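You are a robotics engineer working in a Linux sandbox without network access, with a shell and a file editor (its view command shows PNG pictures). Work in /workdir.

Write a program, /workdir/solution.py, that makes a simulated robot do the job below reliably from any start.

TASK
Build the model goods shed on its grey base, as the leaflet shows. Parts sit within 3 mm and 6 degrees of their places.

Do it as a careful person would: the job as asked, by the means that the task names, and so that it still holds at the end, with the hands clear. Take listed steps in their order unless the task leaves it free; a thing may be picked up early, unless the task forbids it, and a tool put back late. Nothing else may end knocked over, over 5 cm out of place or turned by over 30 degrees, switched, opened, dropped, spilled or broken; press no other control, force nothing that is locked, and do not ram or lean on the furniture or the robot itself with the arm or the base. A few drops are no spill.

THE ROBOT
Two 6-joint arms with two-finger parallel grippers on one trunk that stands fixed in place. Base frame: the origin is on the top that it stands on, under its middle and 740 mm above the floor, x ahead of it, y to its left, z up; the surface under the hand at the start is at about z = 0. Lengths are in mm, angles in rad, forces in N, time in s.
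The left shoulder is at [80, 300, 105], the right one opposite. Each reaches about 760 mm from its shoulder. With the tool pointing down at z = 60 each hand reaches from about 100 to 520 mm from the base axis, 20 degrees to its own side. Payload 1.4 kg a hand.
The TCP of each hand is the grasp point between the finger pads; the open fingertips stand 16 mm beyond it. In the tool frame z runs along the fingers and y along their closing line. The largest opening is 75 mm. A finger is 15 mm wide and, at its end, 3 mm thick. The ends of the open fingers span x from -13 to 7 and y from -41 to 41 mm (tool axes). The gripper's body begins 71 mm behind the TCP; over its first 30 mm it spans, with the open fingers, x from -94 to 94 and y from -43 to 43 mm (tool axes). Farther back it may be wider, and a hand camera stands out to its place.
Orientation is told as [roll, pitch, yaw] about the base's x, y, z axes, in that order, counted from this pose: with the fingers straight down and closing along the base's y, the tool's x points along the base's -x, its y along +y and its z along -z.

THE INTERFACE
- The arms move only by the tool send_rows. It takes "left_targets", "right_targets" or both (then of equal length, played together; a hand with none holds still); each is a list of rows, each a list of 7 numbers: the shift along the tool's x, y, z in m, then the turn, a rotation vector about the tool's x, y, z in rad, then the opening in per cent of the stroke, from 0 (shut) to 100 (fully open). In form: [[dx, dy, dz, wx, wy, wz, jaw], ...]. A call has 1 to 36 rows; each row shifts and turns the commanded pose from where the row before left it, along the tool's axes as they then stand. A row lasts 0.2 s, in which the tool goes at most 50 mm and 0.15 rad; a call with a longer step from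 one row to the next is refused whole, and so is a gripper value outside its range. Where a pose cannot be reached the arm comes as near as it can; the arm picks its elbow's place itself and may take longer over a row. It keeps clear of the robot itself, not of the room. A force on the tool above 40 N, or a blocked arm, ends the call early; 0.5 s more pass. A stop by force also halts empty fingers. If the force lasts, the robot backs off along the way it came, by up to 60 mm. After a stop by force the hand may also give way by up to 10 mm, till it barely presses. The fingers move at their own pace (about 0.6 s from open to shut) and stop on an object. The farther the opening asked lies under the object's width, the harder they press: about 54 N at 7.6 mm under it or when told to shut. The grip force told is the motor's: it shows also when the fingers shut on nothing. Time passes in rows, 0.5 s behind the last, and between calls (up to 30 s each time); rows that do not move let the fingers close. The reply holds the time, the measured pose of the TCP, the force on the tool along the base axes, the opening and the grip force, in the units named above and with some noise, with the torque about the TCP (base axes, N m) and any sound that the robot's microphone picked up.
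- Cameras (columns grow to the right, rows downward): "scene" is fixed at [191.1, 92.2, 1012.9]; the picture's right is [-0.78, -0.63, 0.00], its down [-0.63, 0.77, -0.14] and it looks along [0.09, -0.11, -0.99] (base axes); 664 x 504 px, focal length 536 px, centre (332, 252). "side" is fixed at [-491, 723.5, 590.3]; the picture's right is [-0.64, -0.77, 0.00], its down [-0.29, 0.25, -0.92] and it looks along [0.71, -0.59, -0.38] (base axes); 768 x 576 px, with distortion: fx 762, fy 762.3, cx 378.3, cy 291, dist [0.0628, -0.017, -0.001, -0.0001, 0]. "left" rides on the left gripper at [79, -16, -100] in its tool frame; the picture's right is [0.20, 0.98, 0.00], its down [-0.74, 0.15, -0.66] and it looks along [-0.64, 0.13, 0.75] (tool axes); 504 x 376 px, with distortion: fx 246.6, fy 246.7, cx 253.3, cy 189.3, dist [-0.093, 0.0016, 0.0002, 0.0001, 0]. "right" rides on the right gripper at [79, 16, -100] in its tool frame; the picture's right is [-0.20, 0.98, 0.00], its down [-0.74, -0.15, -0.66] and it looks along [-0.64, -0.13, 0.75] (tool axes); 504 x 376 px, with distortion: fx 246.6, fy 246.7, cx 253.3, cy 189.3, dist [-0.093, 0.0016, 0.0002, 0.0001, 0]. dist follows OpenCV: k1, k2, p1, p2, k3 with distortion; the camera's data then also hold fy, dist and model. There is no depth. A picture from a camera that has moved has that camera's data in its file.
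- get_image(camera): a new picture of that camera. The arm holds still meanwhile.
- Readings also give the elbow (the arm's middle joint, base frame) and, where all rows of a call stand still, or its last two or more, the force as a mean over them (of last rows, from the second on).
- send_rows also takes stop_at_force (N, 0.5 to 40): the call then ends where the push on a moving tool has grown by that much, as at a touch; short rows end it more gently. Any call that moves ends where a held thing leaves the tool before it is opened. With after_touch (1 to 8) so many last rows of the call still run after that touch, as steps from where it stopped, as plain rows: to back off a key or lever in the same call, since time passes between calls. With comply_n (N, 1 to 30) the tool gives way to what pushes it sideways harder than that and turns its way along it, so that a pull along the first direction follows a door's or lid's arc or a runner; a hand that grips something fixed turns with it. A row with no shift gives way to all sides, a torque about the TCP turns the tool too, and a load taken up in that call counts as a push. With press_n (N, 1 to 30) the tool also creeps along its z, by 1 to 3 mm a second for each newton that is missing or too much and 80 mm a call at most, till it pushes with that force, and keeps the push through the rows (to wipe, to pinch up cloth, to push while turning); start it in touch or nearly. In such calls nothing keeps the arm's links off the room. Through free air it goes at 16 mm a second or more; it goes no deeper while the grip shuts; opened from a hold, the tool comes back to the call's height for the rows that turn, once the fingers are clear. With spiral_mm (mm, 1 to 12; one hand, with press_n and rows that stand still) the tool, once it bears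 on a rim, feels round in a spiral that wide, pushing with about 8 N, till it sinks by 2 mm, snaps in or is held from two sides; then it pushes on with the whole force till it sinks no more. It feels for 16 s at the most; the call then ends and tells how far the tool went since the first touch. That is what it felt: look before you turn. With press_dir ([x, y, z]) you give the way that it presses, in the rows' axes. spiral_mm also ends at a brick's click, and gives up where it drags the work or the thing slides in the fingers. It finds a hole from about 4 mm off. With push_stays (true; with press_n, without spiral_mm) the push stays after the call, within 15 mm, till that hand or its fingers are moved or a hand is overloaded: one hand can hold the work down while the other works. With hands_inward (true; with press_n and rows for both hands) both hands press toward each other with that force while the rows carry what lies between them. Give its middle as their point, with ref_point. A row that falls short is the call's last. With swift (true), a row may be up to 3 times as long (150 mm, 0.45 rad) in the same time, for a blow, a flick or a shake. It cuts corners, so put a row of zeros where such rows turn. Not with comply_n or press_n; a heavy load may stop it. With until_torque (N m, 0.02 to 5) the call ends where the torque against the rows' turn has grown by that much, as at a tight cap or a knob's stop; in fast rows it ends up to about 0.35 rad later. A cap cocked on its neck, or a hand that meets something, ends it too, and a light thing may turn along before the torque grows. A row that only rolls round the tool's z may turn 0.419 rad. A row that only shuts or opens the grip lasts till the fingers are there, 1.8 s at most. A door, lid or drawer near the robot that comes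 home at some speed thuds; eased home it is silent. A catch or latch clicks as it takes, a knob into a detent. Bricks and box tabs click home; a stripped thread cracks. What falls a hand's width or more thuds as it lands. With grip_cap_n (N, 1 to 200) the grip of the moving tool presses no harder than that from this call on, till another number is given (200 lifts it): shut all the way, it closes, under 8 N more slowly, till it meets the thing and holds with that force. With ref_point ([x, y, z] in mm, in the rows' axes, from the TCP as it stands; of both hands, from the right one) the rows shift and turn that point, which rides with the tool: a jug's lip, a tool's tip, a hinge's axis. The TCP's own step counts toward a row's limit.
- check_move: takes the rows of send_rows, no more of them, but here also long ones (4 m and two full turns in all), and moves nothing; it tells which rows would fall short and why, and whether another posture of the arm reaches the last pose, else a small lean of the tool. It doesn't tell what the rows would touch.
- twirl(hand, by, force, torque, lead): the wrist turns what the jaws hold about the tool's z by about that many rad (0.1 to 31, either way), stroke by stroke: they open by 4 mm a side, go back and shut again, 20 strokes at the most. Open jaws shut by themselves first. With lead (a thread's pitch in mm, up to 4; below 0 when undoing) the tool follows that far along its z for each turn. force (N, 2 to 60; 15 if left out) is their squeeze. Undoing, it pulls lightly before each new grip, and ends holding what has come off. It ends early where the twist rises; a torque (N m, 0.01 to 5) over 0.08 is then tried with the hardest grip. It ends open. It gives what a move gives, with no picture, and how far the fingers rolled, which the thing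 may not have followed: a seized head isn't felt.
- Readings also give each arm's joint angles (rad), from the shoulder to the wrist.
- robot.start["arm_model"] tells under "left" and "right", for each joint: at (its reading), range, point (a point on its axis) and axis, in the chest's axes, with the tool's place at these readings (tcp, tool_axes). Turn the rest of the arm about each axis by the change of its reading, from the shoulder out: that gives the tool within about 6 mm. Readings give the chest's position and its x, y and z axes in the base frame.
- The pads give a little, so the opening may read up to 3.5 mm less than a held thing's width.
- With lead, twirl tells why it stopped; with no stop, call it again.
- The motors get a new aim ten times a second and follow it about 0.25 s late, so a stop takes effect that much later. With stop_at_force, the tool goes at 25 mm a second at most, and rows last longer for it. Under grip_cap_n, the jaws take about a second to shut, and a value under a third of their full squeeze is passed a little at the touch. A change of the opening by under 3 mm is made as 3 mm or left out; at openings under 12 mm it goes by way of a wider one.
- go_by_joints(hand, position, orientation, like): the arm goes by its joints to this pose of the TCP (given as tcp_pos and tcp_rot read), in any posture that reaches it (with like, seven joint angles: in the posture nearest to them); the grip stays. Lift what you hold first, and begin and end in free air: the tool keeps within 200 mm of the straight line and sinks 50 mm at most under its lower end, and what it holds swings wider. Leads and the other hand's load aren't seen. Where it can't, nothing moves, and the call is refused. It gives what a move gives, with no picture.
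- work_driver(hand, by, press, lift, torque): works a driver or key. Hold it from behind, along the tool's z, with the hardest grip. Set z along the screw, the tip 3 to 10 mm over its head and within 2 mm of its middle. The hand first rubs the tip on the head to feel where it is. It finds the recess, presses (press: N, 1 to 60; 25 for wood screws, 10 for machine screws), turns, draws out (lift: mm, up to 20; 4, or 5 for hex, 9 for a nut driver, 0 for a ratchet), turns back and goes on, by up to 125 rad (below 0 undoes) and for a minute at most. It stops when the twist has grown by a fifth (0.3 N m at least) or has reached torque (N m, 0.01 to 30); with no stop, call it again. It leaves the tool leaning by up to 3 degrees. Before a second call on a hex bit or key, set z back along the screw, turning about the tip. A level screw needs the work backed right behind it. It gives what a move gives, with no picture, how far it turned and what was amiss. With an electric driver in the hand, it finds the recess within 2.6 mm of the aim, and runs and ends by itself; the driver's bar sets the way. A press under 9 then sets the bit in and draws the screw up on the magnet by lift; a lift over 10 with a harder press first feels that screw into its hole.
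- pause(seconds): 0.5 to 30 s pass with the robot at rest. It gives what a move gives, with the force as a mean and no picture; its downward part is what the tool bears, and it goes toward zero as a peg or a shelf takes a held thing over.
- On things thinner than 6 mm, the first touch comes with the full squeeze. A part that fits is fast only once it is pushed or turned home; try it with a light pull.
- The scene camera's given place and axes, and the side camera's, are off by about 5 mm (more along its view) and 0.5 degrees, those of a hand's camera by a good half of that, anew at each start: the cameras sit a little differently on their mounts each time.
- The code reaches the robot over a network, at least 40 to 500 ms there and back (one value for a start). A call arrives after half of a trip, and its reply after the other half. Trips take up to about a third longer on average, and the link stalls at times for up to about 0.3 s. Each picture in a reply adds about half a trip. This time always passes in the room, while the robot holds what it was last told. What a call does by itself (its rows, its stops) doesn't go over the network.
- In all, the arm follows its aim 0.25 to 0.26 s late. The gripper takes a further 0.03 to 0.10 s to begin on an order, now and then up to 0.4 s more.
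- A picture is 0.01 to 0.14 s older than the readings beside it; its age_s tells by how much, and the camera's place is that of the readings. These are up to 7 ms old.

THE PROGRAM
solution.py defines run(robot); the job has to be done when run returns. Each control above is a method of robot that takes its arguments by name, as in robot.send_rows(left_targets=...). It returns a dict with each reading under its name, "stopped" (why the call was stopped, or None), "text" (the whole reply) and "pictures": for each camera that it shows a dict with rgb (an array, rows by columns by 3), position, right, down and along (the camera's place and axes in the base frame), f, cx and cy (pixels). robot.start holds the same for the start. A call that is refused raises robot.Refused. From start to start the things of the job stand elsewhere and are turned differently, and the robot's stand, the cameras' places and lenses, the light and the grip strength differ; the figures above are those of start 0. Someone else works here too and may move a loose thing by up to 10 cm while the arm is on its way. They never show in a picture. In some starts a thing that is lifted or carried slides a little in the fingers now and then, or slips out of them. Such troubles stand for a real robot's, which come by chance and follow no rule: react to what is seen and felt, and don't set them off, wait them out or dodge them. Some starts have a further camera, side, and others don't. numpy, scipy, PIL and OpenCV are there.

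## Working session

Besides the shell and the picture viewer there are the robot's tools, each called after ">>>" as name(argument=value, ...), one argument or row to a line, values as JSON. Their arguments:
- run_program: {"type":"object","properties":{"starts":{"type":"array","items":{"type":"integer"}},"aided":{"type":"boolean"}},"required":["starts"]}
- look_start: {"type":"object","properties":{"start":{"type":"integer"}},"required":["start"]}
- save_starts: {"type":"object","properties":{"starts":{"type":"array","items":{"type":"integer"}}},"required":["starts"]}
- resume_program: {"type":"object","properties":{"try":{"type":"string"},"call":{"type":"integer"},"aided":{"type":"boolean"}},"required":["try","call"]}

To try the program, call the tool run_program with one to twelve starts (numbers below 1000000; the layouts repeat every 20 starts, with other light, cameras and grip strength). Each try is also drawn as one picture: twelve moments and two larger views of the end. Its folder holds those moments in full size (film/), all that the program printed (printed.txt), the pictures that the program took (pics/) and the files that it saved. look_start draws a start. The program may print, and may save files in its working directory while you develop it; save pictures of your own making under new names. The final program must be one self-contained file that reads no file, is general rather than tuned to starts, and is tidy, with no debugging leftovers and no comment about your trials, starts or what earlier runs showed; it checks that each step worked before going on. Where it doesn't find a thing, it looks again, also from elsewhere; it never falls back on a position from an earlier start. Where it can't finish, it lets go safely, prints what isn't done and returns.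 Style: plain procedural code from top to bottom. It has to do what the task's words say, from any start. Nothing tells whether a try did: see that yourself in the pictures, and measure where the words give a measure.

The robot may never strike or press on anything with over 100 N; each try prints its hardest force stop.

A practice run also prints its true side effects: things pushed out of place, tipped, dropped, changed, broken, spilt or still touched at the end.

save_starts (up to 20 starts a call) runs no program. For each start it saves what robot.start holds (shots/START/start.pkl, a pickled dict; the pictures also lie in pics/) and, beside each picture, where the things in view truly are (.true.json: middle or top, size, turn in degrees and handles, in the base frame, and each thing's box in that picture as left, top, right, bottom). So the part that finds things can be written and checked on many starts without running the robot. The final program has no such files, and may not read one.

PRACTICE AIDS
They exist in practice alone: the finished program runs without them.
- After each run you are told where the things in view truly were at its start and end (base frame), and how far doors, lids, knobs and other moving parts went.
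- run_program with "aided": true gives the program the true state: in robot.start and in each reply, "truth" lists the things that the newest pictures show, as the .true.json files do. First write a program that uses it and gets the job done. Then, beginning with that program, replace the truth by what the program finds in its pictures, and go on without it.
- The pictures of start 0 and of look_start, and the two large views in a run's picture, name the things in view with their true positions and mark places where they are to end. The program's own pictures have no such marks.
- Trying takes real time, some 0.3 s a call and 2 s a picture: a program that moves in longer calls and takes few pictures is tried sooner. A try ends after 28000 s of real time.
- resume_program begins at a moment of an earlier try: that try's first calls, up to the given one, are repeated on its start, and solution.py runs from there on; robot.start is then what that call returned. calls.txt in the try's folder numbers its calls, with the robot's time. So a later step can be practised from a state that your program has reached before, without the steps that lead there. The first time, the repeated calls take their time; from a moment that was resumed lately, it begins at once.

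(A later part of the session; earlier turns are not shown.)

```bash
cd /workdir; ls dev | head -150 | tr '\n' ' '; wc -l dev/src/*; diff -rq dev/src dev/src_044; cat dev/main_dev.py | head -60; cat dev/mk.py
```

```text
__pycache__ a.txt b.txt build.sh bundle.py camu.py core.py diag.py dv.py e1.py e2.py e3.py e31.py e32.py e33.py e34.py e35.py e36.py e37.py e38.py e4.py e40.py e41.py e42.py e43.py e44.py e5.py e6.py e7.py e8.py ed.py ed1.py expl.py f.sh films.py final.py fitshape.py g9.pkl g9b.pkl g9c.pkl kin.py lab.py layouts.pkl main_chk.py main_cold.py main_dev.py main_drop.py mk.py old par.json par2.json plan.py plan2.py plan3.py reg.pkl res.py resid.py s9.pkl sca.pkl scb.pkl selfc.pkl shp.py slide.py sm.sh src src_030 src_031 src_032 src_037 src_041 src_042 src_044 t1.py t10.py t11.py t12.py t13.py t14.py t15.py t16.py t17.py t18.py t19.py t2.py t20.py t21.py t3.py t30.py t31.py t32.py t33.py t34.py t35.py t36.py t37.py t4.py t40.py t41.py t42.py t43.py t44.py t45.py t5.py t50.py t51.py t52.py t53.py t54.py t55.py t56.py t57.py t58.py t59.py t6.py t60.py t61.py t62.py t63.py t64.py t65.py t66.py t67.py t68.py t69.py t7.py t70.py t8.py t80.py t81.py t82.py t83.py t84.py t85.py t85.sh t86.py t87.py t88.py t89.py t9.py t90.py t91.py t92.py t93.py trail.pkl     85 dev/src/a_math.py
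   135 dev/src/b_shapes.py
   117 dev/src/c_parts.py
   103 dev/src/d_map.py
   273 dev/src/e_vision.py
   216 dev/src/f_arms.py
   170 dev/src/g_plan.py
   110 dev/src/h_find.py
   129 dev/src/h_gone.py
   330 dev/src/h_look.py
   189 dev/src/i_grasp.py
   314 dev/src/j_build.py
    16 dev/src/k_run.py
  2187 total
import sys; sys.path.insert(0,'/workdir/dev')
from dv import *
import dv
RESUME=None
def run(robot):
  try:
    if RESUME: restore(RESUME[0]);build(robot);[park(robot,h) for h in HANDS];print(undone())
    else: dv.run(robot)
    picture(robot,'scene')
    for n in ('chimney','vent','barrel','pot'):
        if FRAMES[n]['sure']: say('END',n,six(offset(nearest_seat(n),where(n,STEPS[n][0]))))
  finally: dump()
"""strips the dev lines from src and writes final.py"""
import glob,re
out=[]
for f in sorted(glob.glob('/workdir/dev/src/[a-z]_*.py')):
    for l in open(f).read().splitlines():
        if re.search(r'\bsay\(|\bcheckpoint\(|# dev$',l): continue
        out.append(l)
s='\n'.join(out)+'\n';compile(s,'final','exec');open('/workdir/dev/final.py','w').write(s);print(len(out),'lines')
```

```bash
cd /workdir/dev; cat src/a_math.py src/b_shapes.py src/c_parts.py src/d_map.py
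```

```text
"""Builds the model goods shed as its leaflet shows. Lengths are in mm, angles in rad.

The fixed camera finds the parts. The hand cameras then fit solid models of the parts to the
edges in their pictures, which tells where the hand, the held part and its seat truly are.
"""
import itertools

import cv2
import numpy as np
from scipy.spatial import ConvexHull
from scipy.spatial.transform import Rotation

DEG = np.pi / 180
RANDOM = np.random.default_rng(1)


# ---------------------------------------------------------------- poses

def rotation(vector):
    return cv2.Rodrigues(np.asarray(vector, float))[0]


def rotation_vector(R):
    return Rotation.from_matrix(R).as_rotvec()


def pose(R, p=(0, 0, 0)):
    T = np.zeros(np.shape(R)[:-2] + (4, 4))
    T[..., :3, :3], T[..., :3, 3], T[..., 3, 3] = R, p, 1
    return T


def turn(axis, angles):
    """The poses that are turned by these angles about the axis "x", "y" or "z"."""
    i, j = {"x": (1, 2), "y": (2, 0), "z": (0, 1)}[axis]
    T = np.zeros(np.shape(angles) + (4, 4)) + np.eye(4)
    T[..., i, i] = T[..., j, j] = np.cos(angles)
    T[..., j, i], T[..., i, j] = np.sin(angles), -np.sin(angles)
    return T


def at(x=0.0, y=0.0, z=0.0, yaw=0.0):
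    T = turn("z", yaw)
    T[..., 0, 3], T[..., 1, 3], T[..., 2, 3] = x, y, z
    return T


def inverse(T):
    return np.linalg.inv(T)


def apply(T, points):
    return np.asarray(points, float) @ np.swapaxes(T[..., :3, :3], -1, -2) + T[..., None, :3, 3]


def nudge(six):
    """The pose of a shift and a turn."""
    return pose(rotation(six[3:]), six[:3])


def offset(A, B):
    """The shift and turn that lead from pose A to pose B, in the axes of A."""
    D = inverse(A) @ B
    return np.r_[D[:3, 3], rotation_vector(D[:3, :3])]


def yaw_of(T):
    return np.arctan2(T[1, 0] - T[0, 1], T[0, 0] + T[1, 1])


def lean_of(T):
    return np.arccos(np.clip(T[2, 2], -1, 1))


def spread(x, y, z, roll, pitch, yaw):
    """The covariance of a pose, from deviations in mm and degrees."""
    return np.diag(np.square([x, y, z, roll * DEG, pitch * DEG, yaw * DEG]))


def length(v):
    return np.linalg.norm(v, axis=-1)


def unit(v):
    return v / np.maximum(length(v), 1e-9)[..., None]


# ---------------------------------------------------------------- solid models

# The usual colour of each paint on a face that looks up, and on an upright face.
PAINTS = {
    "table": ((224, 184, 154), (224, 184, 154)),
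    "mat": ((105, 110, 76), (105, 110, 76)),
    "stone": ((170, 137, 114), (54, 37, 22)),
    "hole": ((76, 56, 42), (36, 24, 16)),
    "step": ((222, 175, 129), (120, 85, 55)),
    "rack": ((152, 100, 53), (71, 38, 11)),
    "post": ((58, 31, 19), (48, 23, 12)),
    "groove": ((48, 23, 12), (48, 23, 12)),
    "glass": ((104, 84, 70), (62, 46, 37)),
    "brick": ((153, 74, 45), (92, 28, 12)),
    "cream": ((203, 157, 118), (122, 87, 53)),
    "green": ((70, 72, 36), (40, 38, 12)),
    "pane": ((90, 62, 44), (62, 39, 24)),
    "beam": ((148, 93, 46), (80, 45, 15)),
    "slate": ((75, 61, 56), (44, 31, 26)),
    "ridge": ((169, 69, 32), (98, 26, 8)),
    "lead": ((102, 79, 68), (58, 39, 29)),
    "zinc": ((190, 150, 120), (120, 89, 62)),
    "lid": ((88, 72, 68), (60, 46, 42)),
    "flue": ((128, 90, 56), (90, 60, 35)),
    "soot": ((72, 38, 24), (40, 22, 12)),
    "clay": ((203, 104, 55), (107, 36, 7)),
    "blue": ((75, 83, 99), (36, 36, 45)),
    "paper": ((202, 166, 139), (202, 166, 139)),
    "print": ((132, 101, 79), (132, 101, 79)),
    "ink": ((70, 49, 37), (70, 49, 37)),
    "finger": ((52, 36, 27), (46, 31, 22)),
}
PAINT_NAMES = list(PAINTS)
PAINT_COLOURS = np.array(list(PAINTS.values()), float)


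def solid(points, paint):
    """The convex solid round these points."""
    points = np.array(points, float)
    hull = ConvexHull(points)
    planes = hull.equations[np.unique(hull.equations.round(4) + 0.0, axis=0, return_index=True)[1]]
    corners = points[hull.vertices]
    lies_on = np.abs(corners @ planes[:, :3].T + planes[:, 3]) < 0.02
    edges = [(corners[i], corners[j]) for i, j in itertools.combinations(range(len(corners)), 2)
             if (lies_on[i] & lies_on[j]).sum() > 1]
    bounds = np.c_[np.r_[np.eye(3), -np.eye(3)], np.r_[-corners.max(0), corners.min(0)]]
    faces = np.c_[points[hull.simplices].reshape(-1, 9), hull.equations[:, :3], np.full(len(hull.simplices), PAINT_NAMES.index(paint))]
    return {"planes": planes, "paint": PAINT_NAMES.index(paint), "edges": edges, "corners": corners, "faces": faces,
            "fence": np.unique(np.r_[planes, bounds].round(4) + 0.0, axis=0)}


def box(xs, ys, zs, paint):
    return solid(list(itertools.product(xs, ys, zs)), paint)


def stack(levels, paint):
    """The solid round level oblongs on the z axis, each given by its length, width and height."""
    return solid([(a * x / 2, b * y / 2, z) for x, y, z in levels for a in (-1, 1) for b in (-1, 1)], paint)


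def block(x, y, zs, paint):
    """A box of this length and width, centred on the z axis."""
    return stack([(x, y, z) for z in zs], paint)


def drum(radius, zs, paint, chamfer=0.0, sides=20):
    rings = {(radius - chamfer, zs[0]), (radius, zs[0] + chamfer), (radius, zs[1])}
    return solid([(r * np.cos(a), r * np.sin(a), z) for a in np.arange(sides) * 2 * np.pi / sides for r, z in rings], paint)


def prism(xs, section, paint):
    """A section in y and z, mirrored in y and drawn out along x."""
    return solid([(x, side * y, z) for x in xs for y, z in section for side in (-1, 1)], paint)


def plate(outline, thickness, paint):
    """An outline in x and z, made thick along y."""
    return solid([(x, y, z) for x, z in outline for y in (-thickness / 2, thickness / 2)], paint)


def faint(part):
    """The same solid with edges too soft to be fitted."""
    return {**part, "edges": []}


def pierced(xs, ys, zs, holes, floor, paint, floor_paint="hole"):
    """A slab with oblong holes (x0, x1, y0, y1) that reach down to the floor, as boxes."""
    solids = [box(xs, ys, (zs[0], floor), paint)]
    cuts = sorted({*ys, *(y for hole in holes for y in hole[2:])})
    for y0, y1 in zip(cuts, cuts[1:]):
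        gaps = sorted(x for hole in holes if hole[2] <= y0 < hole[3] for x in hole[:2])
        ends = [xs[0], *gaps, xs[1]]
        solids += [box(span, (y0, y1), (floor, zs[1]), paint) for span in zip(ends[::2], ends[1::2])]
    return solids + [box(hole[:2], hole[2:], (floor, floor + 0.05), floor_paint) for hole in holes]


def along_edges(solids, pitch):
    """Points strewn along the edges of solids, each with its edge's direction and number."""
    strewn = []
    for number, (a, b) in enumerate(edge for s in solids for edge in s["edges"]):
        count = int(length(b - a) / pitch + 0.3)
        strewn += [(*(a + (b - a) * (k + 0.5) / count), *unit(b - a), number) for k in range(count)]
    return np.reshape(strewn, (-1, 7))


def over_faces(solids, count=1500):
    """Points strewn evenly over the faces of solids, each with its face's normal and paint."""
    faces = np.concatenate([s["faces"] for s in solids])
    areas = length(np.cross(faces[:, 3:6] - faces[:, :3], faces[:, 6:9] - faces[:, :3]))
    faces = RANDOM.choice(faces, count, p=areas / areas.sum())
    return np.c_[np.einsum("nk,nkc->nc", RANDOM.dirichlet((1, 1, 1), count), faces[:, :9].reshape(-1, 3, 3)), faces[:, 9:]]


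def shape(solids, hulls=None, pitch=1.5, above=-1e3):
    """Packs solids for ray casting and for fitting their edges above this height.
    The hulls are plainer solids to keep clear of."""
    width = max(len(s["planes"]) for s in solids)
    planes = np.tile([0, 0, 0, -1.0], (len(solids), width, 1))
    for i, s in enumerate(solids):
        planes[i, :len(s["planes"])] = s["planes"]

    def distance(points):
        return (np.einsum("nc,skc->nsk", points, planes[..., :3]) + planes[..., 3]).max(2).min(1)

    strewn, skin = along_edges(solids, pitch), over_faces(solids)
    strewn = strewn[(distance(strewn[:, :3]) > -0.02) & (strewn[:, 2] > above)]
    skin = skin[distance(skin[:, :3] + 0.01 * skin[:, 3:6]) > 0]
    corners = np.concatenate([s["corners"] for s in solids])
    low, high = corners.min(0), corners.max(0)
    hulls = [box(*zip(low, high), "lead")] if hulls is None else hulls
    return {"planes": planes, "paints": np.array([s["paint"] for s in solids]), "strewn": strewn, "skin": skin,
            "low": low, "high": high, "hulls": [s["fence"] for s in hulls], "pieces": [s["fence"] for s in solids],
            "outline": np.concatenate([along_edges(hulls, 16.0)[:, :3], *(s["corners"] for s in hulls)])}


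# ---------------------------------------------------------------- the kit

FINGER_SECTIONS = [(13.7, 7, -4, -0.3, 2.5), (0.2, 7.5, -15.8, -0.5, 4.5), (-13.5, 7.5, -27.9, 0.3, 7),
                   (-57.7, 7.6, -68.0, 3.2, 25.0), (-62.0, 7.6, -90.0, 3.2, 25.0)]  # z, front, back, inside, outside
SOCKETS = [(x, y) for x in (-78, -10, 58) for y in (-40, 40)]
RACK_HOLES = [(x, y) for x in (25, -25) for y in (48, 0, -48)]
RACK_SLOTS = {"door": (-69, -48), "window 1": (-23, -48), "window 2": (23, -48), "plain": (69, -48),
              "partition": (-69, 42), "gable 1": (0, 42), "gable 2": (69, 42)}
RACKED = {**{f"post {number}": ("post rack", at(*hole, 4)) for number, hole in enumerate(RACK_HOLES, 1)},
          **{name: ("wall rack", at(*slot, 4, np.pi / 2)) for name, slot in RACK_SLOTS.items()}}
LOOSE = ("base", "roof", "beam", "chimney", "barrel", "vent", "pot")
DECK = 18.0


def finger(side):
    solids = [solid([(x, side * y, z) for z, *xy in pair for x in xy[:2] for y in xy[2:]], "finger")
              for pair in zip(FINGER_SECTIONS, FINGER_SECTIONS[1:])]
    return shape(solids + [box((-90, 9), sorted((-60 * side, 25 * side)), (-100, -60), "finger")], above=-45)


def oblongs(middles, x_size, y_size):
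    return [(x - x_size / 2, x + x_size / 2, y - y_size / 2, y + y_size / 2) for x, y in middles]


def base():
    slab = pierced((-101.9, 101.9), (-61.9, 61.9), (0, DECK), oblongs(SOCKETS, 16.7, 16.7), 5, "stone")
    step = box((-63.9, -24.2), (-57.9, -48.7), (DECK, 20), "step")
    return shape([*slab, step], [block(204, 124, (0, DECK), "stone")], above=1)


def wall_rack():
    slots = list(RACK_SLOTS.values())
    return shape(pierced((-81.9, 81.9), (-85, 85), (0, 13.7), oblongs(slots[:4], 7.6, 61.1) + oblongs(slots[4:], 7.6, 73.3), 4, "rack"))


def post():
    ribs = [(3.5, 14), (3.5, 70), (5, 74.5)]
    solids = [block(16, 16, (0, 14), "post"), stack([(8.6, 8.6, 14), (8.6, 8.6, 70), (7.8, 7.8, 74.5)], "groove")]
    return shape(solids + [solid([(a * x, b * y, z) for w, z in ribs for x in (w, 8) for y in (w, 8)], "post")
                           for a in (-1, 1) for b in (-1, 1)])


def panel(*joinery):
    return shape([block(58.8, 5.5, (0, 61), "cream"), block(55.9, 5.6, (0, 59.2), "brick"), *joinery])


def notched(half, eaves, peak, notch, floor, thickness, paint):
    """The solids of a gable-shaped plate with a notch in its peak."""
    wall = [(side * x, z) for x, z in ((half, 0), (half, eaves), (notch, floor)) for side in (-1, 1)]
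    horns = [[(side * half, eaves), (side * notch, peak), (side * notch, eaves)] for side in (-1, 1)]
    return [plate(outline, thickness, paint) for outline in (wall, *horns)]


def gable(thickness, *facing):
    hull = plate([(side * x, z) for x, z in ((35.5, 0), (35.5, 71.3), (5.5, 92.2)) for side in (-1, 1)], 6, "cream")
    return shape([*notched(35.4, 71.2, 92.2, 5.5, 80, thickness, "cream"), *facing], [hull])


def roof():
    slopes = [solid([(x, a * y, z) for x in (-82, 82) for y, z in ((56.2, 4.2), (54, 0), (0, 43.1), (0, 39.7))], "slate") for a in (-1, 1)]
    ridge = [prism(xs, ((6, 39.1), (6, 47.8), (3.2, 50.3)), "ridge") for xs in ((-82, -62), (-36, 36), (62, 82))]
    collars = [part for x, dx, dy in ((-47, 14.9, 10.9), (50, 13.9, 13.9))
               for part in pierced((x - dx, x + dx), (-dy, dy), (34, 52.1), oblongs([(x, 0)], 2 * dx - 6.7, 2 * dy - 6.7), 43.2, "lead", "lead")]
    hulls = [prism((-82, 82), ((56, 0), (56, 3), (0, 42)), "slate"), block(164, 12, (38, 50), "ridge")]
    return shape(slopes + ridge + collars, hulls + [box((x - 14, x + 14), (-14, 14), (34, 52), "lead") for x in (-49, 49)])


def leaflet():
    def patch(ys, heights, proud, paint):
        return solid(apply(turn("y", 30 * DEG), list(itertools.product((-proud, 1), ys, heights))), paint)

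    sketches = [patch((y - 30, y + 30), (h - 18, h + 18), 0.1, "print") for y in (-150, -50, 50, 150) for h in (38, 125, 213)]
    return shape([patch((-211, 211), (1.2, 303), 0, "paper"), patch((-196.5, -105.8), (17.5, 73), 0.2, "ink"),
                  *map(faint, [patch((-85, -10), (22, 72), 0.2, "ink"), *sketches])],
                 [plate([(-3, 0), (149, 266), (250, 0)], 427, "paper")], pitch=4.0)


FINGERS = {side: finger(side) for side in (-1, 1)}
FORMS = {
    "mat": shape([block(326, 640, (0.4, 0.7), "mat")], pitch=4.0),
    "leaflet": leaflet(),
    "base": base(),
    "post rack": shape(pierced((-41.9, 41.9), (-67.8, 67.8), (0, 13.7), oblongs(RACK_HOLES, 18.1, 18.1), 4, "rack")),
    "wall rack": wall_rack(),
    "post": post(),
    "plain": panel(),
    "window": panel(faint(block(26.3, 5.8, (25.2, 51.5), "cream")), faint(block(22.6, 5.9, (26.5, 49), "glass")), block(29, 9.7, (22.7, 25.2), "cream")),
    "door": panel(block(30.1, 6.4, (0, 42.5), "green"), block(33.9, 11.4, (42.5, 47), "cream")),
    "gable": gable(5.5, *notched(34, 70.1, 89.7, 5.7, 76.7, 5.6, "brick")),
    "partition": gable(5.85),
    "beam": shape([prism((-76, 76), ((4.1, 0), (5, 4), (5, 11.4), (0, 15)), "beam")]),
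    "roof": roof(),
    "chimney": shape([stack([(17.9, 17.9, 0), (19.8, 19.8, 1), (19.8, 19.8, 8.9)], "cream"), block(19.8, 19.8, (8.9, 32.8), "brick"),
                      block(21.8, 21.8, (32.8, 41.7), "cream"), drum(6.4, (41.7, 41.75), "flue")]),
    "vent": shape([stack([(19.6, 11.9, 0), (22, 14.3, 1.2), (22, 14.3, 24.5)], "zinc"), faint(block(18.3, 14.4, (10.3, 21.1), "pane")),
                   stack([(25.4, 16.9, 24.5), (11, 0, 31)], "lid")]),
    "barrel": shape([drum(10.7, (0, 29.8), "blue", 1.0)]),
    "pot": shape([drum(6.05, (0, 20), "clay", 1.5), drum(6.7, (20, 22), "clay"), drum(4.2, (22, 22.05), "soot")]),
}
# In how many ways each kind of thing looks the same when it is turned about its upright axis, if not in two.
WAYS = {"post": 4, "chimney": 4, "barrel": 36, "pot": 18, "roof": 1, "base": 1, "wall rack": 1}


def kind_of(name):
    return name.rstrip(" 0123456789")


def symmetries(name):
    ways = WAYS.get(kind_of(name), 2)
    return turn("z", np.arange(ways) * 2 * np.pi / ways)


def differ(name, A, B):
    """Whether a thing is turned clearly otherwise in the two poses."""
    return np.trace((inverse(A) @ B @ symmetries(name)).T).max() < 3.5


# ---------------------------------------------------------------- the map

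# Every thing, arm and camera is a frame with a pose in its parent. COV tells how sure all these
# poses are: each frame has six rows in it, and so has each set of an arm's joint errors.
FRAMES = {}
COV = np.zeros((330, 330))


def put(name, T, cov, parent=None, form=None):
    """Enters a frame anew, forgetting what was known of its pose."""
    frame = FRAMES.setdefault(name, {"rows": slice(6 * len(FRAMES), 6 * len(FRAMES) + 6), "form": form})
    rows = frame["rows"]
    frame.update(T=T, parent=parent, gain=np.eye(len(COV))[rows], errors=np.zeros(6), absent=False, sure=False)
    COV[rows, :] = COV[:, rows] = 0
    COV[rows, rows] = cov


def loosen(name, cov):
    rows = FRAMES[name]["rows"]
    COV[rows, rows] += cov


def lineage(name):
    return [name] + lineage(FRAMES[name]["parent"]) if name else []


def where(name, seen_from=None):
    frame = FRAMES[name]
    T = where(frame["parent"]) @ frame["T"] if frame["parent"] else frame["T"]
    return inverse(where(seen_from)) @ T if seen_from else T


def things():
    return [name for name, frame in FRAMES.items() if frame["form"] and not any(FRAMES[other]["absent"] for other in lineage(name))]


def family(name):
    """A thing and all that stands on it."""
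    return [other for other in things() if name in lineage(other)]


def scenery():
    """The things that do not ride on a hand."""
    return [name for name in things() if not set(lineage(name)) & set(HANDS)]


def rates(name, seen_from=None):
    """How the pose of a frame, as seen from another, changes with each row of the map."""
    total = np.zeros((6, len(COV)))
    for other in set(lineage(name)) ^ set(lineage(seen_from)):
        X = where(name, other)
        back = X[:3, :3].T
        carried = np.block([[back, back @ np.cross(np.eye(3), X[:3, 3]).T], [np.zeros((3, 3)), back]])
        total += (1 if other in lineage(name) else -1) * carried @ FRAMES[other]["gain"]
    return total


def doubt(name, seen_from=None):
    """The deviations of the pose of a frame, as seen from another."""
    A = rates(name, seen_from)
    return np.sqrt(np.diag(A @ COV @ A.T))


def hang(name, parent):
    """From now on the frame moves with this parent."""
    A, rows = rates(name, parent), FRAMES[name]["rows"]
    COV[rows, :] = A @ COV
    COV[:, rows] = COV @ A.T
    FRAMES[name].update(T=where(name, parent), parent=parent)


def correct(step):
    """Nudges all frames and joint errors by their rows of this step."""
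    for frame in FRAMES.values():
        frame["T"] = frame["T"] @ nudge(step[frame["rows"]])
        frame["errors"] = frame["errors"] + step[frame["rows"]]
    for hand in HANDS:
        place_arm(hand)


def learn(A, misses, cov):
    """Takes in that the quantities with the rates A are larger by these misses than mapped."""
    gain = COV @ A.T @ np.linalg.inv(A @ COV @ A.T + cov)
    COV[:] -= gain @ A @ COV
    COV[:] = (COV + COV.T) / 2
    correct(gain @ misses)


def settle(name, T, deviations, seen_from=None):
    """Takes in that a frame has this pose, within these deviations in its own axes."""
    learn(rates(name, seen_from), offset(where(name, seen_from), T), spread(*deviations))


def remember():
    return COV.copy(), {name: dict(frame) for name, frame in FRAMES.items()}


def recall(memory):
    COV[:] = memory[0]
    for name, frame in memory[1].items():
        FRAMES[name].update(frame)
```

```bash
cd /workdir/dev; cat src/i_grasp.py
```

```text
# ---------------------------------------------------------------- choosing a grasp

# Where the pads may press each kind of part: the point, the turn that takes the part's y axis to
# their closing line, the part's width there, and how far beyond the TCP that point may lie.
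ON_Y, ON_X, ON_MINUS_Y = turn("z", np.array([0, 90, 180]) * DEG)
PANEL_EDGES = [((0, 0, z), ON_X, 58.8, (12, 15, 18)) for z in (30, 45)]
PANEL_HOLDS = [((x, 0, z), ON_Y, 5.5, (0, 8)) for x in (-8, 0, 8) for z in (44, 48, 53)] + PANEL_EDGES
GABLE_HOLDS = ([((x, 0, z), ON_Y, 5.5, (0,)) for x in (-8, 0, 8) for z in (42, 54, 66)]
               + [((0, 0, z), ON_X, 70.8, (12, 15, 18)) for z in (35, 55)])
HOLDS = {
    "post": [((0, 0, 57), ON_Y, 16, (0, 9, 12)), ((0, 0, 45), ON_Y, 16, (9, 12))],
    "plain": PANEL_HOLDS, "window": PANEL_HOLDS, "gable": GABLE_HOLDS, "partition": GABLE_HOLDS,
    "door": [((x, 0, z), ON_Y, width, depths) for x in (-8, 0, 8) for z, width, depths in ((45, 11.4, (0, 8)), (55, 5.5, (9,)))] + PANEL_EDGES,
    "beam": [((x, 0, 7.5), way, width, (9.5, 11.5, 13.5)) for x in (-68, -42, -32, -24, -17, 17, 24, 32, 42, 68)
             for way, width in ((ON_Y, 10), (turn("x", 90 * DEG), 15))],
    "roof": [((50, 0, 46), ON_MINUS_Y, 27.8, (5, 8)), ((-47, 0, 46), ON_Y, 21.8, (6.5, 9)),
             *[((x, 0, 46), ON_MINUS_Y if x > 0 else ON_Y, 12, (9, 11)) for x in (-25, -10, 10, 25)],
             *[((x, 46 * side, 8.6), turn("x", 55 * side * DEG) @ way, 4, (8,))
               for x in (-35, 0, 35) for side in (-1, 1) for way in (ON_Y, ON_MINUS_Y)]],
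    "chimney": [((0, 0, 36), ON_Y, 21.8, (-8, 0, 7, 10))],
    "vent": [((0, 0, 23), way, width, (0, 4, 9, 12)) for way, width in ((ON_Y, 17), (ON_X, 24.8))],
    "barrel": [((x, 0, 22), ON_Y, 21.4, (0, 5, 9)) for x in (-2.5, 0, 2.5)],
    "pot": [((0, 0, 19), ON_Y, 13.3, (3, 6, 9)), ((0, 0, 14), ON_Y, 13.3, (11, 13))],
}
# A fallen part is laid down flat for a new grasp, but these two are let go leaning by so many degrees, so far
# above the table, and then tip upright.
TIPS = {"beam": (27, 9), "roof": (40, 3)}
HALF_IN = 36.0  # a wall that the hand cannot bring right down is let go this high in its grooves
PAD = np.array([(x, 0, z) for x in np.linspace(-4, 7, 6) for z in np.linspace(-12, 13, 18)])
LEANS = at(z=8) @ turn("x", np.array([0, -12, 12]) * DEG) @ at(z=-8)  # a loose part follows pads that close leaning by this
JAW_ROOM = 15.0  # by how much the fingers open wider than the part
SETBACKS = {hand: [] for hand in HANDS}  # poses of each hand in which it has failed to take or set a part


def grasps(name):
    """The poses of the TCP on a part in which a hand touches it with the pads alone, the part's
    width at each, and how firm each is: the more of the pads it covers, the firmer."""
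    found, form = [], FRAMES[name]["form"]
    tilts = turn("y", np.arange(-180, 180, 10) * DEG) @ DOWN
    for point, way, width, depths in HOLDS[kind_of(name)]:
        balls = np.concatenate([hand_balls(hand, [width + 2]) for hand in HANDS])
        for depth in depths:
            poses = at(*point) @ way @ tilts @ at(z=-depth)
            poses = poses[gaps(apply(poses, balls[:, :3]), balls[:, 3], form["pieces"]) > 0]
            covered = (gaps(apply(poses, PAD)[:, :, None], 0, form["hulls"]) < 0).mean(1) ** 0.5
            found += [(T, width, share * (1 - length(point[:2]) / 300)) for T, share in zip(poses, covered)]
    poses, widths, firmness = map(np.array, zip(*found))
    return poses, widths, firmness / firmness.max()


def headroom(name, T, grasp):
    """How far the hand must rise from this grasp to be clear above the part in pose T."""
    top = apply(T, FRAMES[name]["form"]["outline"])[..., 2].max(-1)
    return top + 28 - (T @ grasp)[..., 2, 3]


def ease(hand, name, T, poses, widths, entry=None):
    """From 0 to 1, for each turn of the part that looks the same and each grasp: how well the hand
    takes the part from pose T or, given the depth of its seat, sets it there."""
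    poses = symmetries(name)[:, None] @ poses
    worth, tools, hulls = np.zeros(poses.shape[:2]), T @ poses, obstacles(hand, [name])
    middle = apply(T, FRAMES[name]["form"]["outline"]).mean(0) + (0, 0, (entry or 0) + 5)
    downward = (tools[..., 2, 2] < 0.05) & (np.abs(tools[..., 2, 0]) < 0.92) & (np.abs(tools[..., 2, 1]) < (2 if name in TIPS else 0.45))
    for width in np.unique(widths):
        some = np.nonzero(downward & (widths == width))
        heights = (np.full(len(some[0]), entry + 10) if entry else headroom(name, T, poses[some]))[:, None] * (0, 0.2, 0.5, 1)
        q = joints_at(hand, at(z=heights, yaw=0 * heights) @ tools[some][:, None])
        openings = width, min(width + JAW_ROOM, STROKE)
        clear = np.interp(room_in_joints(hand, q).min(-1), (0.01, 0.02, 0.05, 0.1), (0, 0.45, 0.7, 1))
        clear[clear > 0] *= np.interp(clearance(hand, q[clear > 0, 0], openings, hulls[:1]), (-2.5, -1, 1, 5), (0, 0.4, 0.75, 1))
        clear[clear > 0] *= np.interp(clearance(hand, q[clear > 0], openings, hulls[1:]).min(1), (-7, -1, 1, 3, 8), (0, 0.03, 0.3, 0.65, 1))
        upright = np.exp(-(np.arcsin(-tools[some][:, 2, 0]) - 5 * DEG) ** 2)
        sight = np.linspace((tools[some] @ FRAMES[hand + " camera"]["T"])[:, :3, 3], middle, 14, axis=1)[:, :-2]
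        seen = np.interp(gaps(sight, 0, hulls), (-3, 3), (0.65, 1)) if entry else 1
        worth[some] = clear * upright * seen
    for failed in SETBACKS[hand]:
        unlike = np.square((tools - failed)[..., :3, :] / (0.6, 0.6, 0.6, 40)).sum((-1, -2))
        worth *= 1 - 0.7 * np.exp(-unlike)
    return worth


def spare_places(name):
    """Places (support, pose on it, depth) where a part can be put down for a new grasp: free places
    in its rack, and free spots on the table, where it stands up or, if it has fallen over, lies."""
    form, hulls = FRAMES[name]["form"], obstacles(None, family(name))[1:]
    places = [(rack, place, 10) for other, (rack, place) in RACKED.items()
              if name in RACKED and rack == RACKED[name][0] and (other == name or FRAMES[other]["parent"] == "base")
              and FRAMES[other]["form"]["high"][0] >= form["high"][0]]
    filling = np.concatenate([form["outline"], (form["outline"] + form["outline"].mean(0)) / 2])
    for lean, height in [(0, 0)] + [TIPS.get(name, (90, 0))] * int(lean_of(where(name)) > 30 * DEG):
        spots = RANDOM.uniform(*np.clip(where("mat")[:2, 3] + [(-200, -310), (250, 310)], (150, -900), (500, 900)), (3000, 2))
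        poses = at(*spots.T, yaw=RANDOM.uniform(-np.pi, np.pi, len(spots))) @ turn("x", RANDOM.choice((-lean, lean), len(spots)) * DEG)
        poses[:, 2, 3] = height - apply(poses[0], form["outline"])[:, 2].min()
        free, count = gaps(apply(poses, filling), 0, hulls), 40 if lean else 5 + 50 // len(symmetries(name))
        ample = 25 if steadiness(name, (None, poses[0])) == 1 else 70
        places += [(None, poses[k], 8 if height else 4) for k in np.argsort(-np.minimum(free, ample), kind="stable")[:count] if free[k] > 8]
    return places


def pose_of(place):
    return where(place[0]) @ place[1] if place[0] else place[1]


def steadiness(name, place):
    """Less than 1 where a wall would stand free on its edge, from where it mostly falls flat."""
    return 0.03 if name in RACK_SLOTS and not place[0] and lean_of(place[1]) < 45 * DEG else 1.0


def plan_move(name, goal):
    """The best next move of a part toward its goal: the hand, the grasp, the lean in which to take it, the part's width
    there and the place to bring it to, which is a spare one if no grasp serves both for taking it and for the goal."""
    poses, widths, firmness = grasps(name)

    def eases(T, entry=None, lean=LEANS[0]):
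        return np.array([ease(hand, name, T, poses @ lean, widths, entry) for hand in HANDS])

    def link(start, end):
        """How well each hand and grasp serves for a move, given its ease at either end."""
        return start.max(1) * end.max(1) * firmness

    def through(start, stop):
        """The worth of the whole way to the goal by a stop."""
        return link(start, stop["in"]).max() * stop["share"] * stop["onward"]

    takes = [eases(where(name))]
    if takes[0].max() < 0.4 and not FRAMES[name]["parent"]:
        takes += [0.6 * (widths < 30) * eases(where(name), None, lean) for lean in LEANS[1:]]
    ends = [(goal, 1.0)] + [((goal[0], at(z=HALF_IN) @ goal[1], goal[2] - HALF_IN), 0.5)] * (name in RACK_SLOTS)
    ends = [{"place": place, "in": eases(pose_of(place), place[2]), "share": share, "onward": 1.0} for place, share in ends]
    here, stops = np.max(takes, 0), list(ends)
    wanted = 0.22 * (here * firmness).max() * (ends[0]["in"] * firmness).max()
    for place in [] if any(through(here, end) >= wanted for end in ends) else spare_places(name):
        out = eases(pose_of(place))
        stops.append({"place": place, "in": eases(pose_of(place), place[2]), "out": out,
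                      "share": 0.5 * steadiness(name, place), "onward": max(through(out, end) for end in ends)})
        if through(here, stops[-1]) > 1.4 * wanted:
            break
    for stop in stops[len(ends):]:
        stop["onward"] = max(through(stop["out"], other) for other in stops)
    stop = max(stops, key=lambda stop: through(here, stop))
    side, k = np.unravel_index(link(here, stop["in"]).argmax(), (len(HANDS), len(poses)))
    lean, way = np.unravel_index(np.array(takes)[:, side, :, k].argmax(), (len(takes), here.shape[1]))
    before, after = symmetries(name)[[way, stop["in"][side, :, k].argmax()]]
    support, T, entry = stop["place"]
    move = list(HANDS)[side], before @ poses[k], LEANS[lean], widths[k], (support, T @ after @ inverse(before), entry)
    say("STEP", name, move[0], round(through(here, stop), 2), "tilt", round(np.arcsin(-(where(name) @ move[1])[2, 0]) / DEG), "lean", lean, move[1][:3, 3], move[3], round(firmness[k], 2), move[4][0], move[4][1][:3, 3], round(lean_of(T) / DEG))
    return move if through(here, stop) > 0 else None


def access(name, T):
    """From 0 to 1: how well the better hand takes a part from this pose."""
    poses, widths, _ = grasps(name)
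    return max(ease(hand, name, T, poses, widths).max() for hand in HANDS)


def plan_drag(name):
    """For a loose part that is hard to get at: a hand, its pose with the shut fingertips on the part's middle,
    and the shift along the table that frees the part. None if no shift helps."""
    T, hulls, now = where(name), obstacles(None, family(name))[1:], access(name, where(name))
    if now > 0.25 or FRAMES[name]["parent"]:
        return None
    outline, middle = apply(T, FRAMES[name]["form"]["outline"]), apply(T, skin_of(name)[:, :3]).mean(0)
    top = 1e3 - cast(at(*middle[:2], 1e3), np.array([(0, 0, -1.0)]), [name])[0][0]
    shifts = apply(turn("z", np.arange(24) * 15 * DEG), [(way, 0, 0) for way in range(0, 121, 10)])
    free = gaps(outline + shifts[:, :, None], 0, hulls)
    passable = np.cumprod(free > min(free[0, 0], 2) - 1.5, 1) > 0
    tools = at(*middle[:2], top, RANDOM.uniform(-np.pi, np.pi, 150)) @ turn("y", RANDOM.normal(0, 15, 150) * DEG) @ DOWN @ at(z=-14)
    plans = [(2 * now + 0.02, None)]
    for way, far in np.argwhere(passable & (np.arange(13) % 4 == 0)):
        shift = shifts[way, far]
        stations = pose(np.tile(np.eye(3), (4, 1, 1)), [(0, 0, 30), (0, 0, 0), shift / 2, shift])
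        gain = far and access(name, stations[3] @ T) * np.interp(free[way, far], (-5, 15), (0.6, 1)) * (1 - far / 60)
        for hand in HANDS if gain > max(map(first, plans)) else ():
            q = joints_at(hand, stations @ tools[:, None])
            room = clearance(hand, np.nan_to_num(q), [0], obstacles(hand, [name])[1:]).min(1)
            fits = np.interp(room, (-3, 2, 12), (0, 0.6, 1)) * np.clip(room_in_joints(hand, q).min(1) / 0.08, 0, 1) * np.exp(-4 * tools[:, 2, 0] ** 2)
            plans.append((gain * fits.max(), (hand, tools[fits.argmax()], shift)))
    say("DRAG", name, round(now, 2), round(max(plans, key=first)[0], 2), max(plans, key=first)[1] and max(plans, key=first)[1][::2])
    return max(plans, key=first)[1]


def spare_place(hand, name):
    """The best place to put down the part that this hand holds."""
    grasp, width = where(hand, name)[None], np.array([ARMS[hand]["width"]])
    worths = [(worth * steadiness(name, place), (place[0], place[1] @ turned, place[2])) for place in spare_places(name)
              for worth, turned in zip(ease(hand, name, pose_of(place), grasp, width, place[2])[:, 0], symmetries(name))]
    return max(worths, key=first)[1]
```

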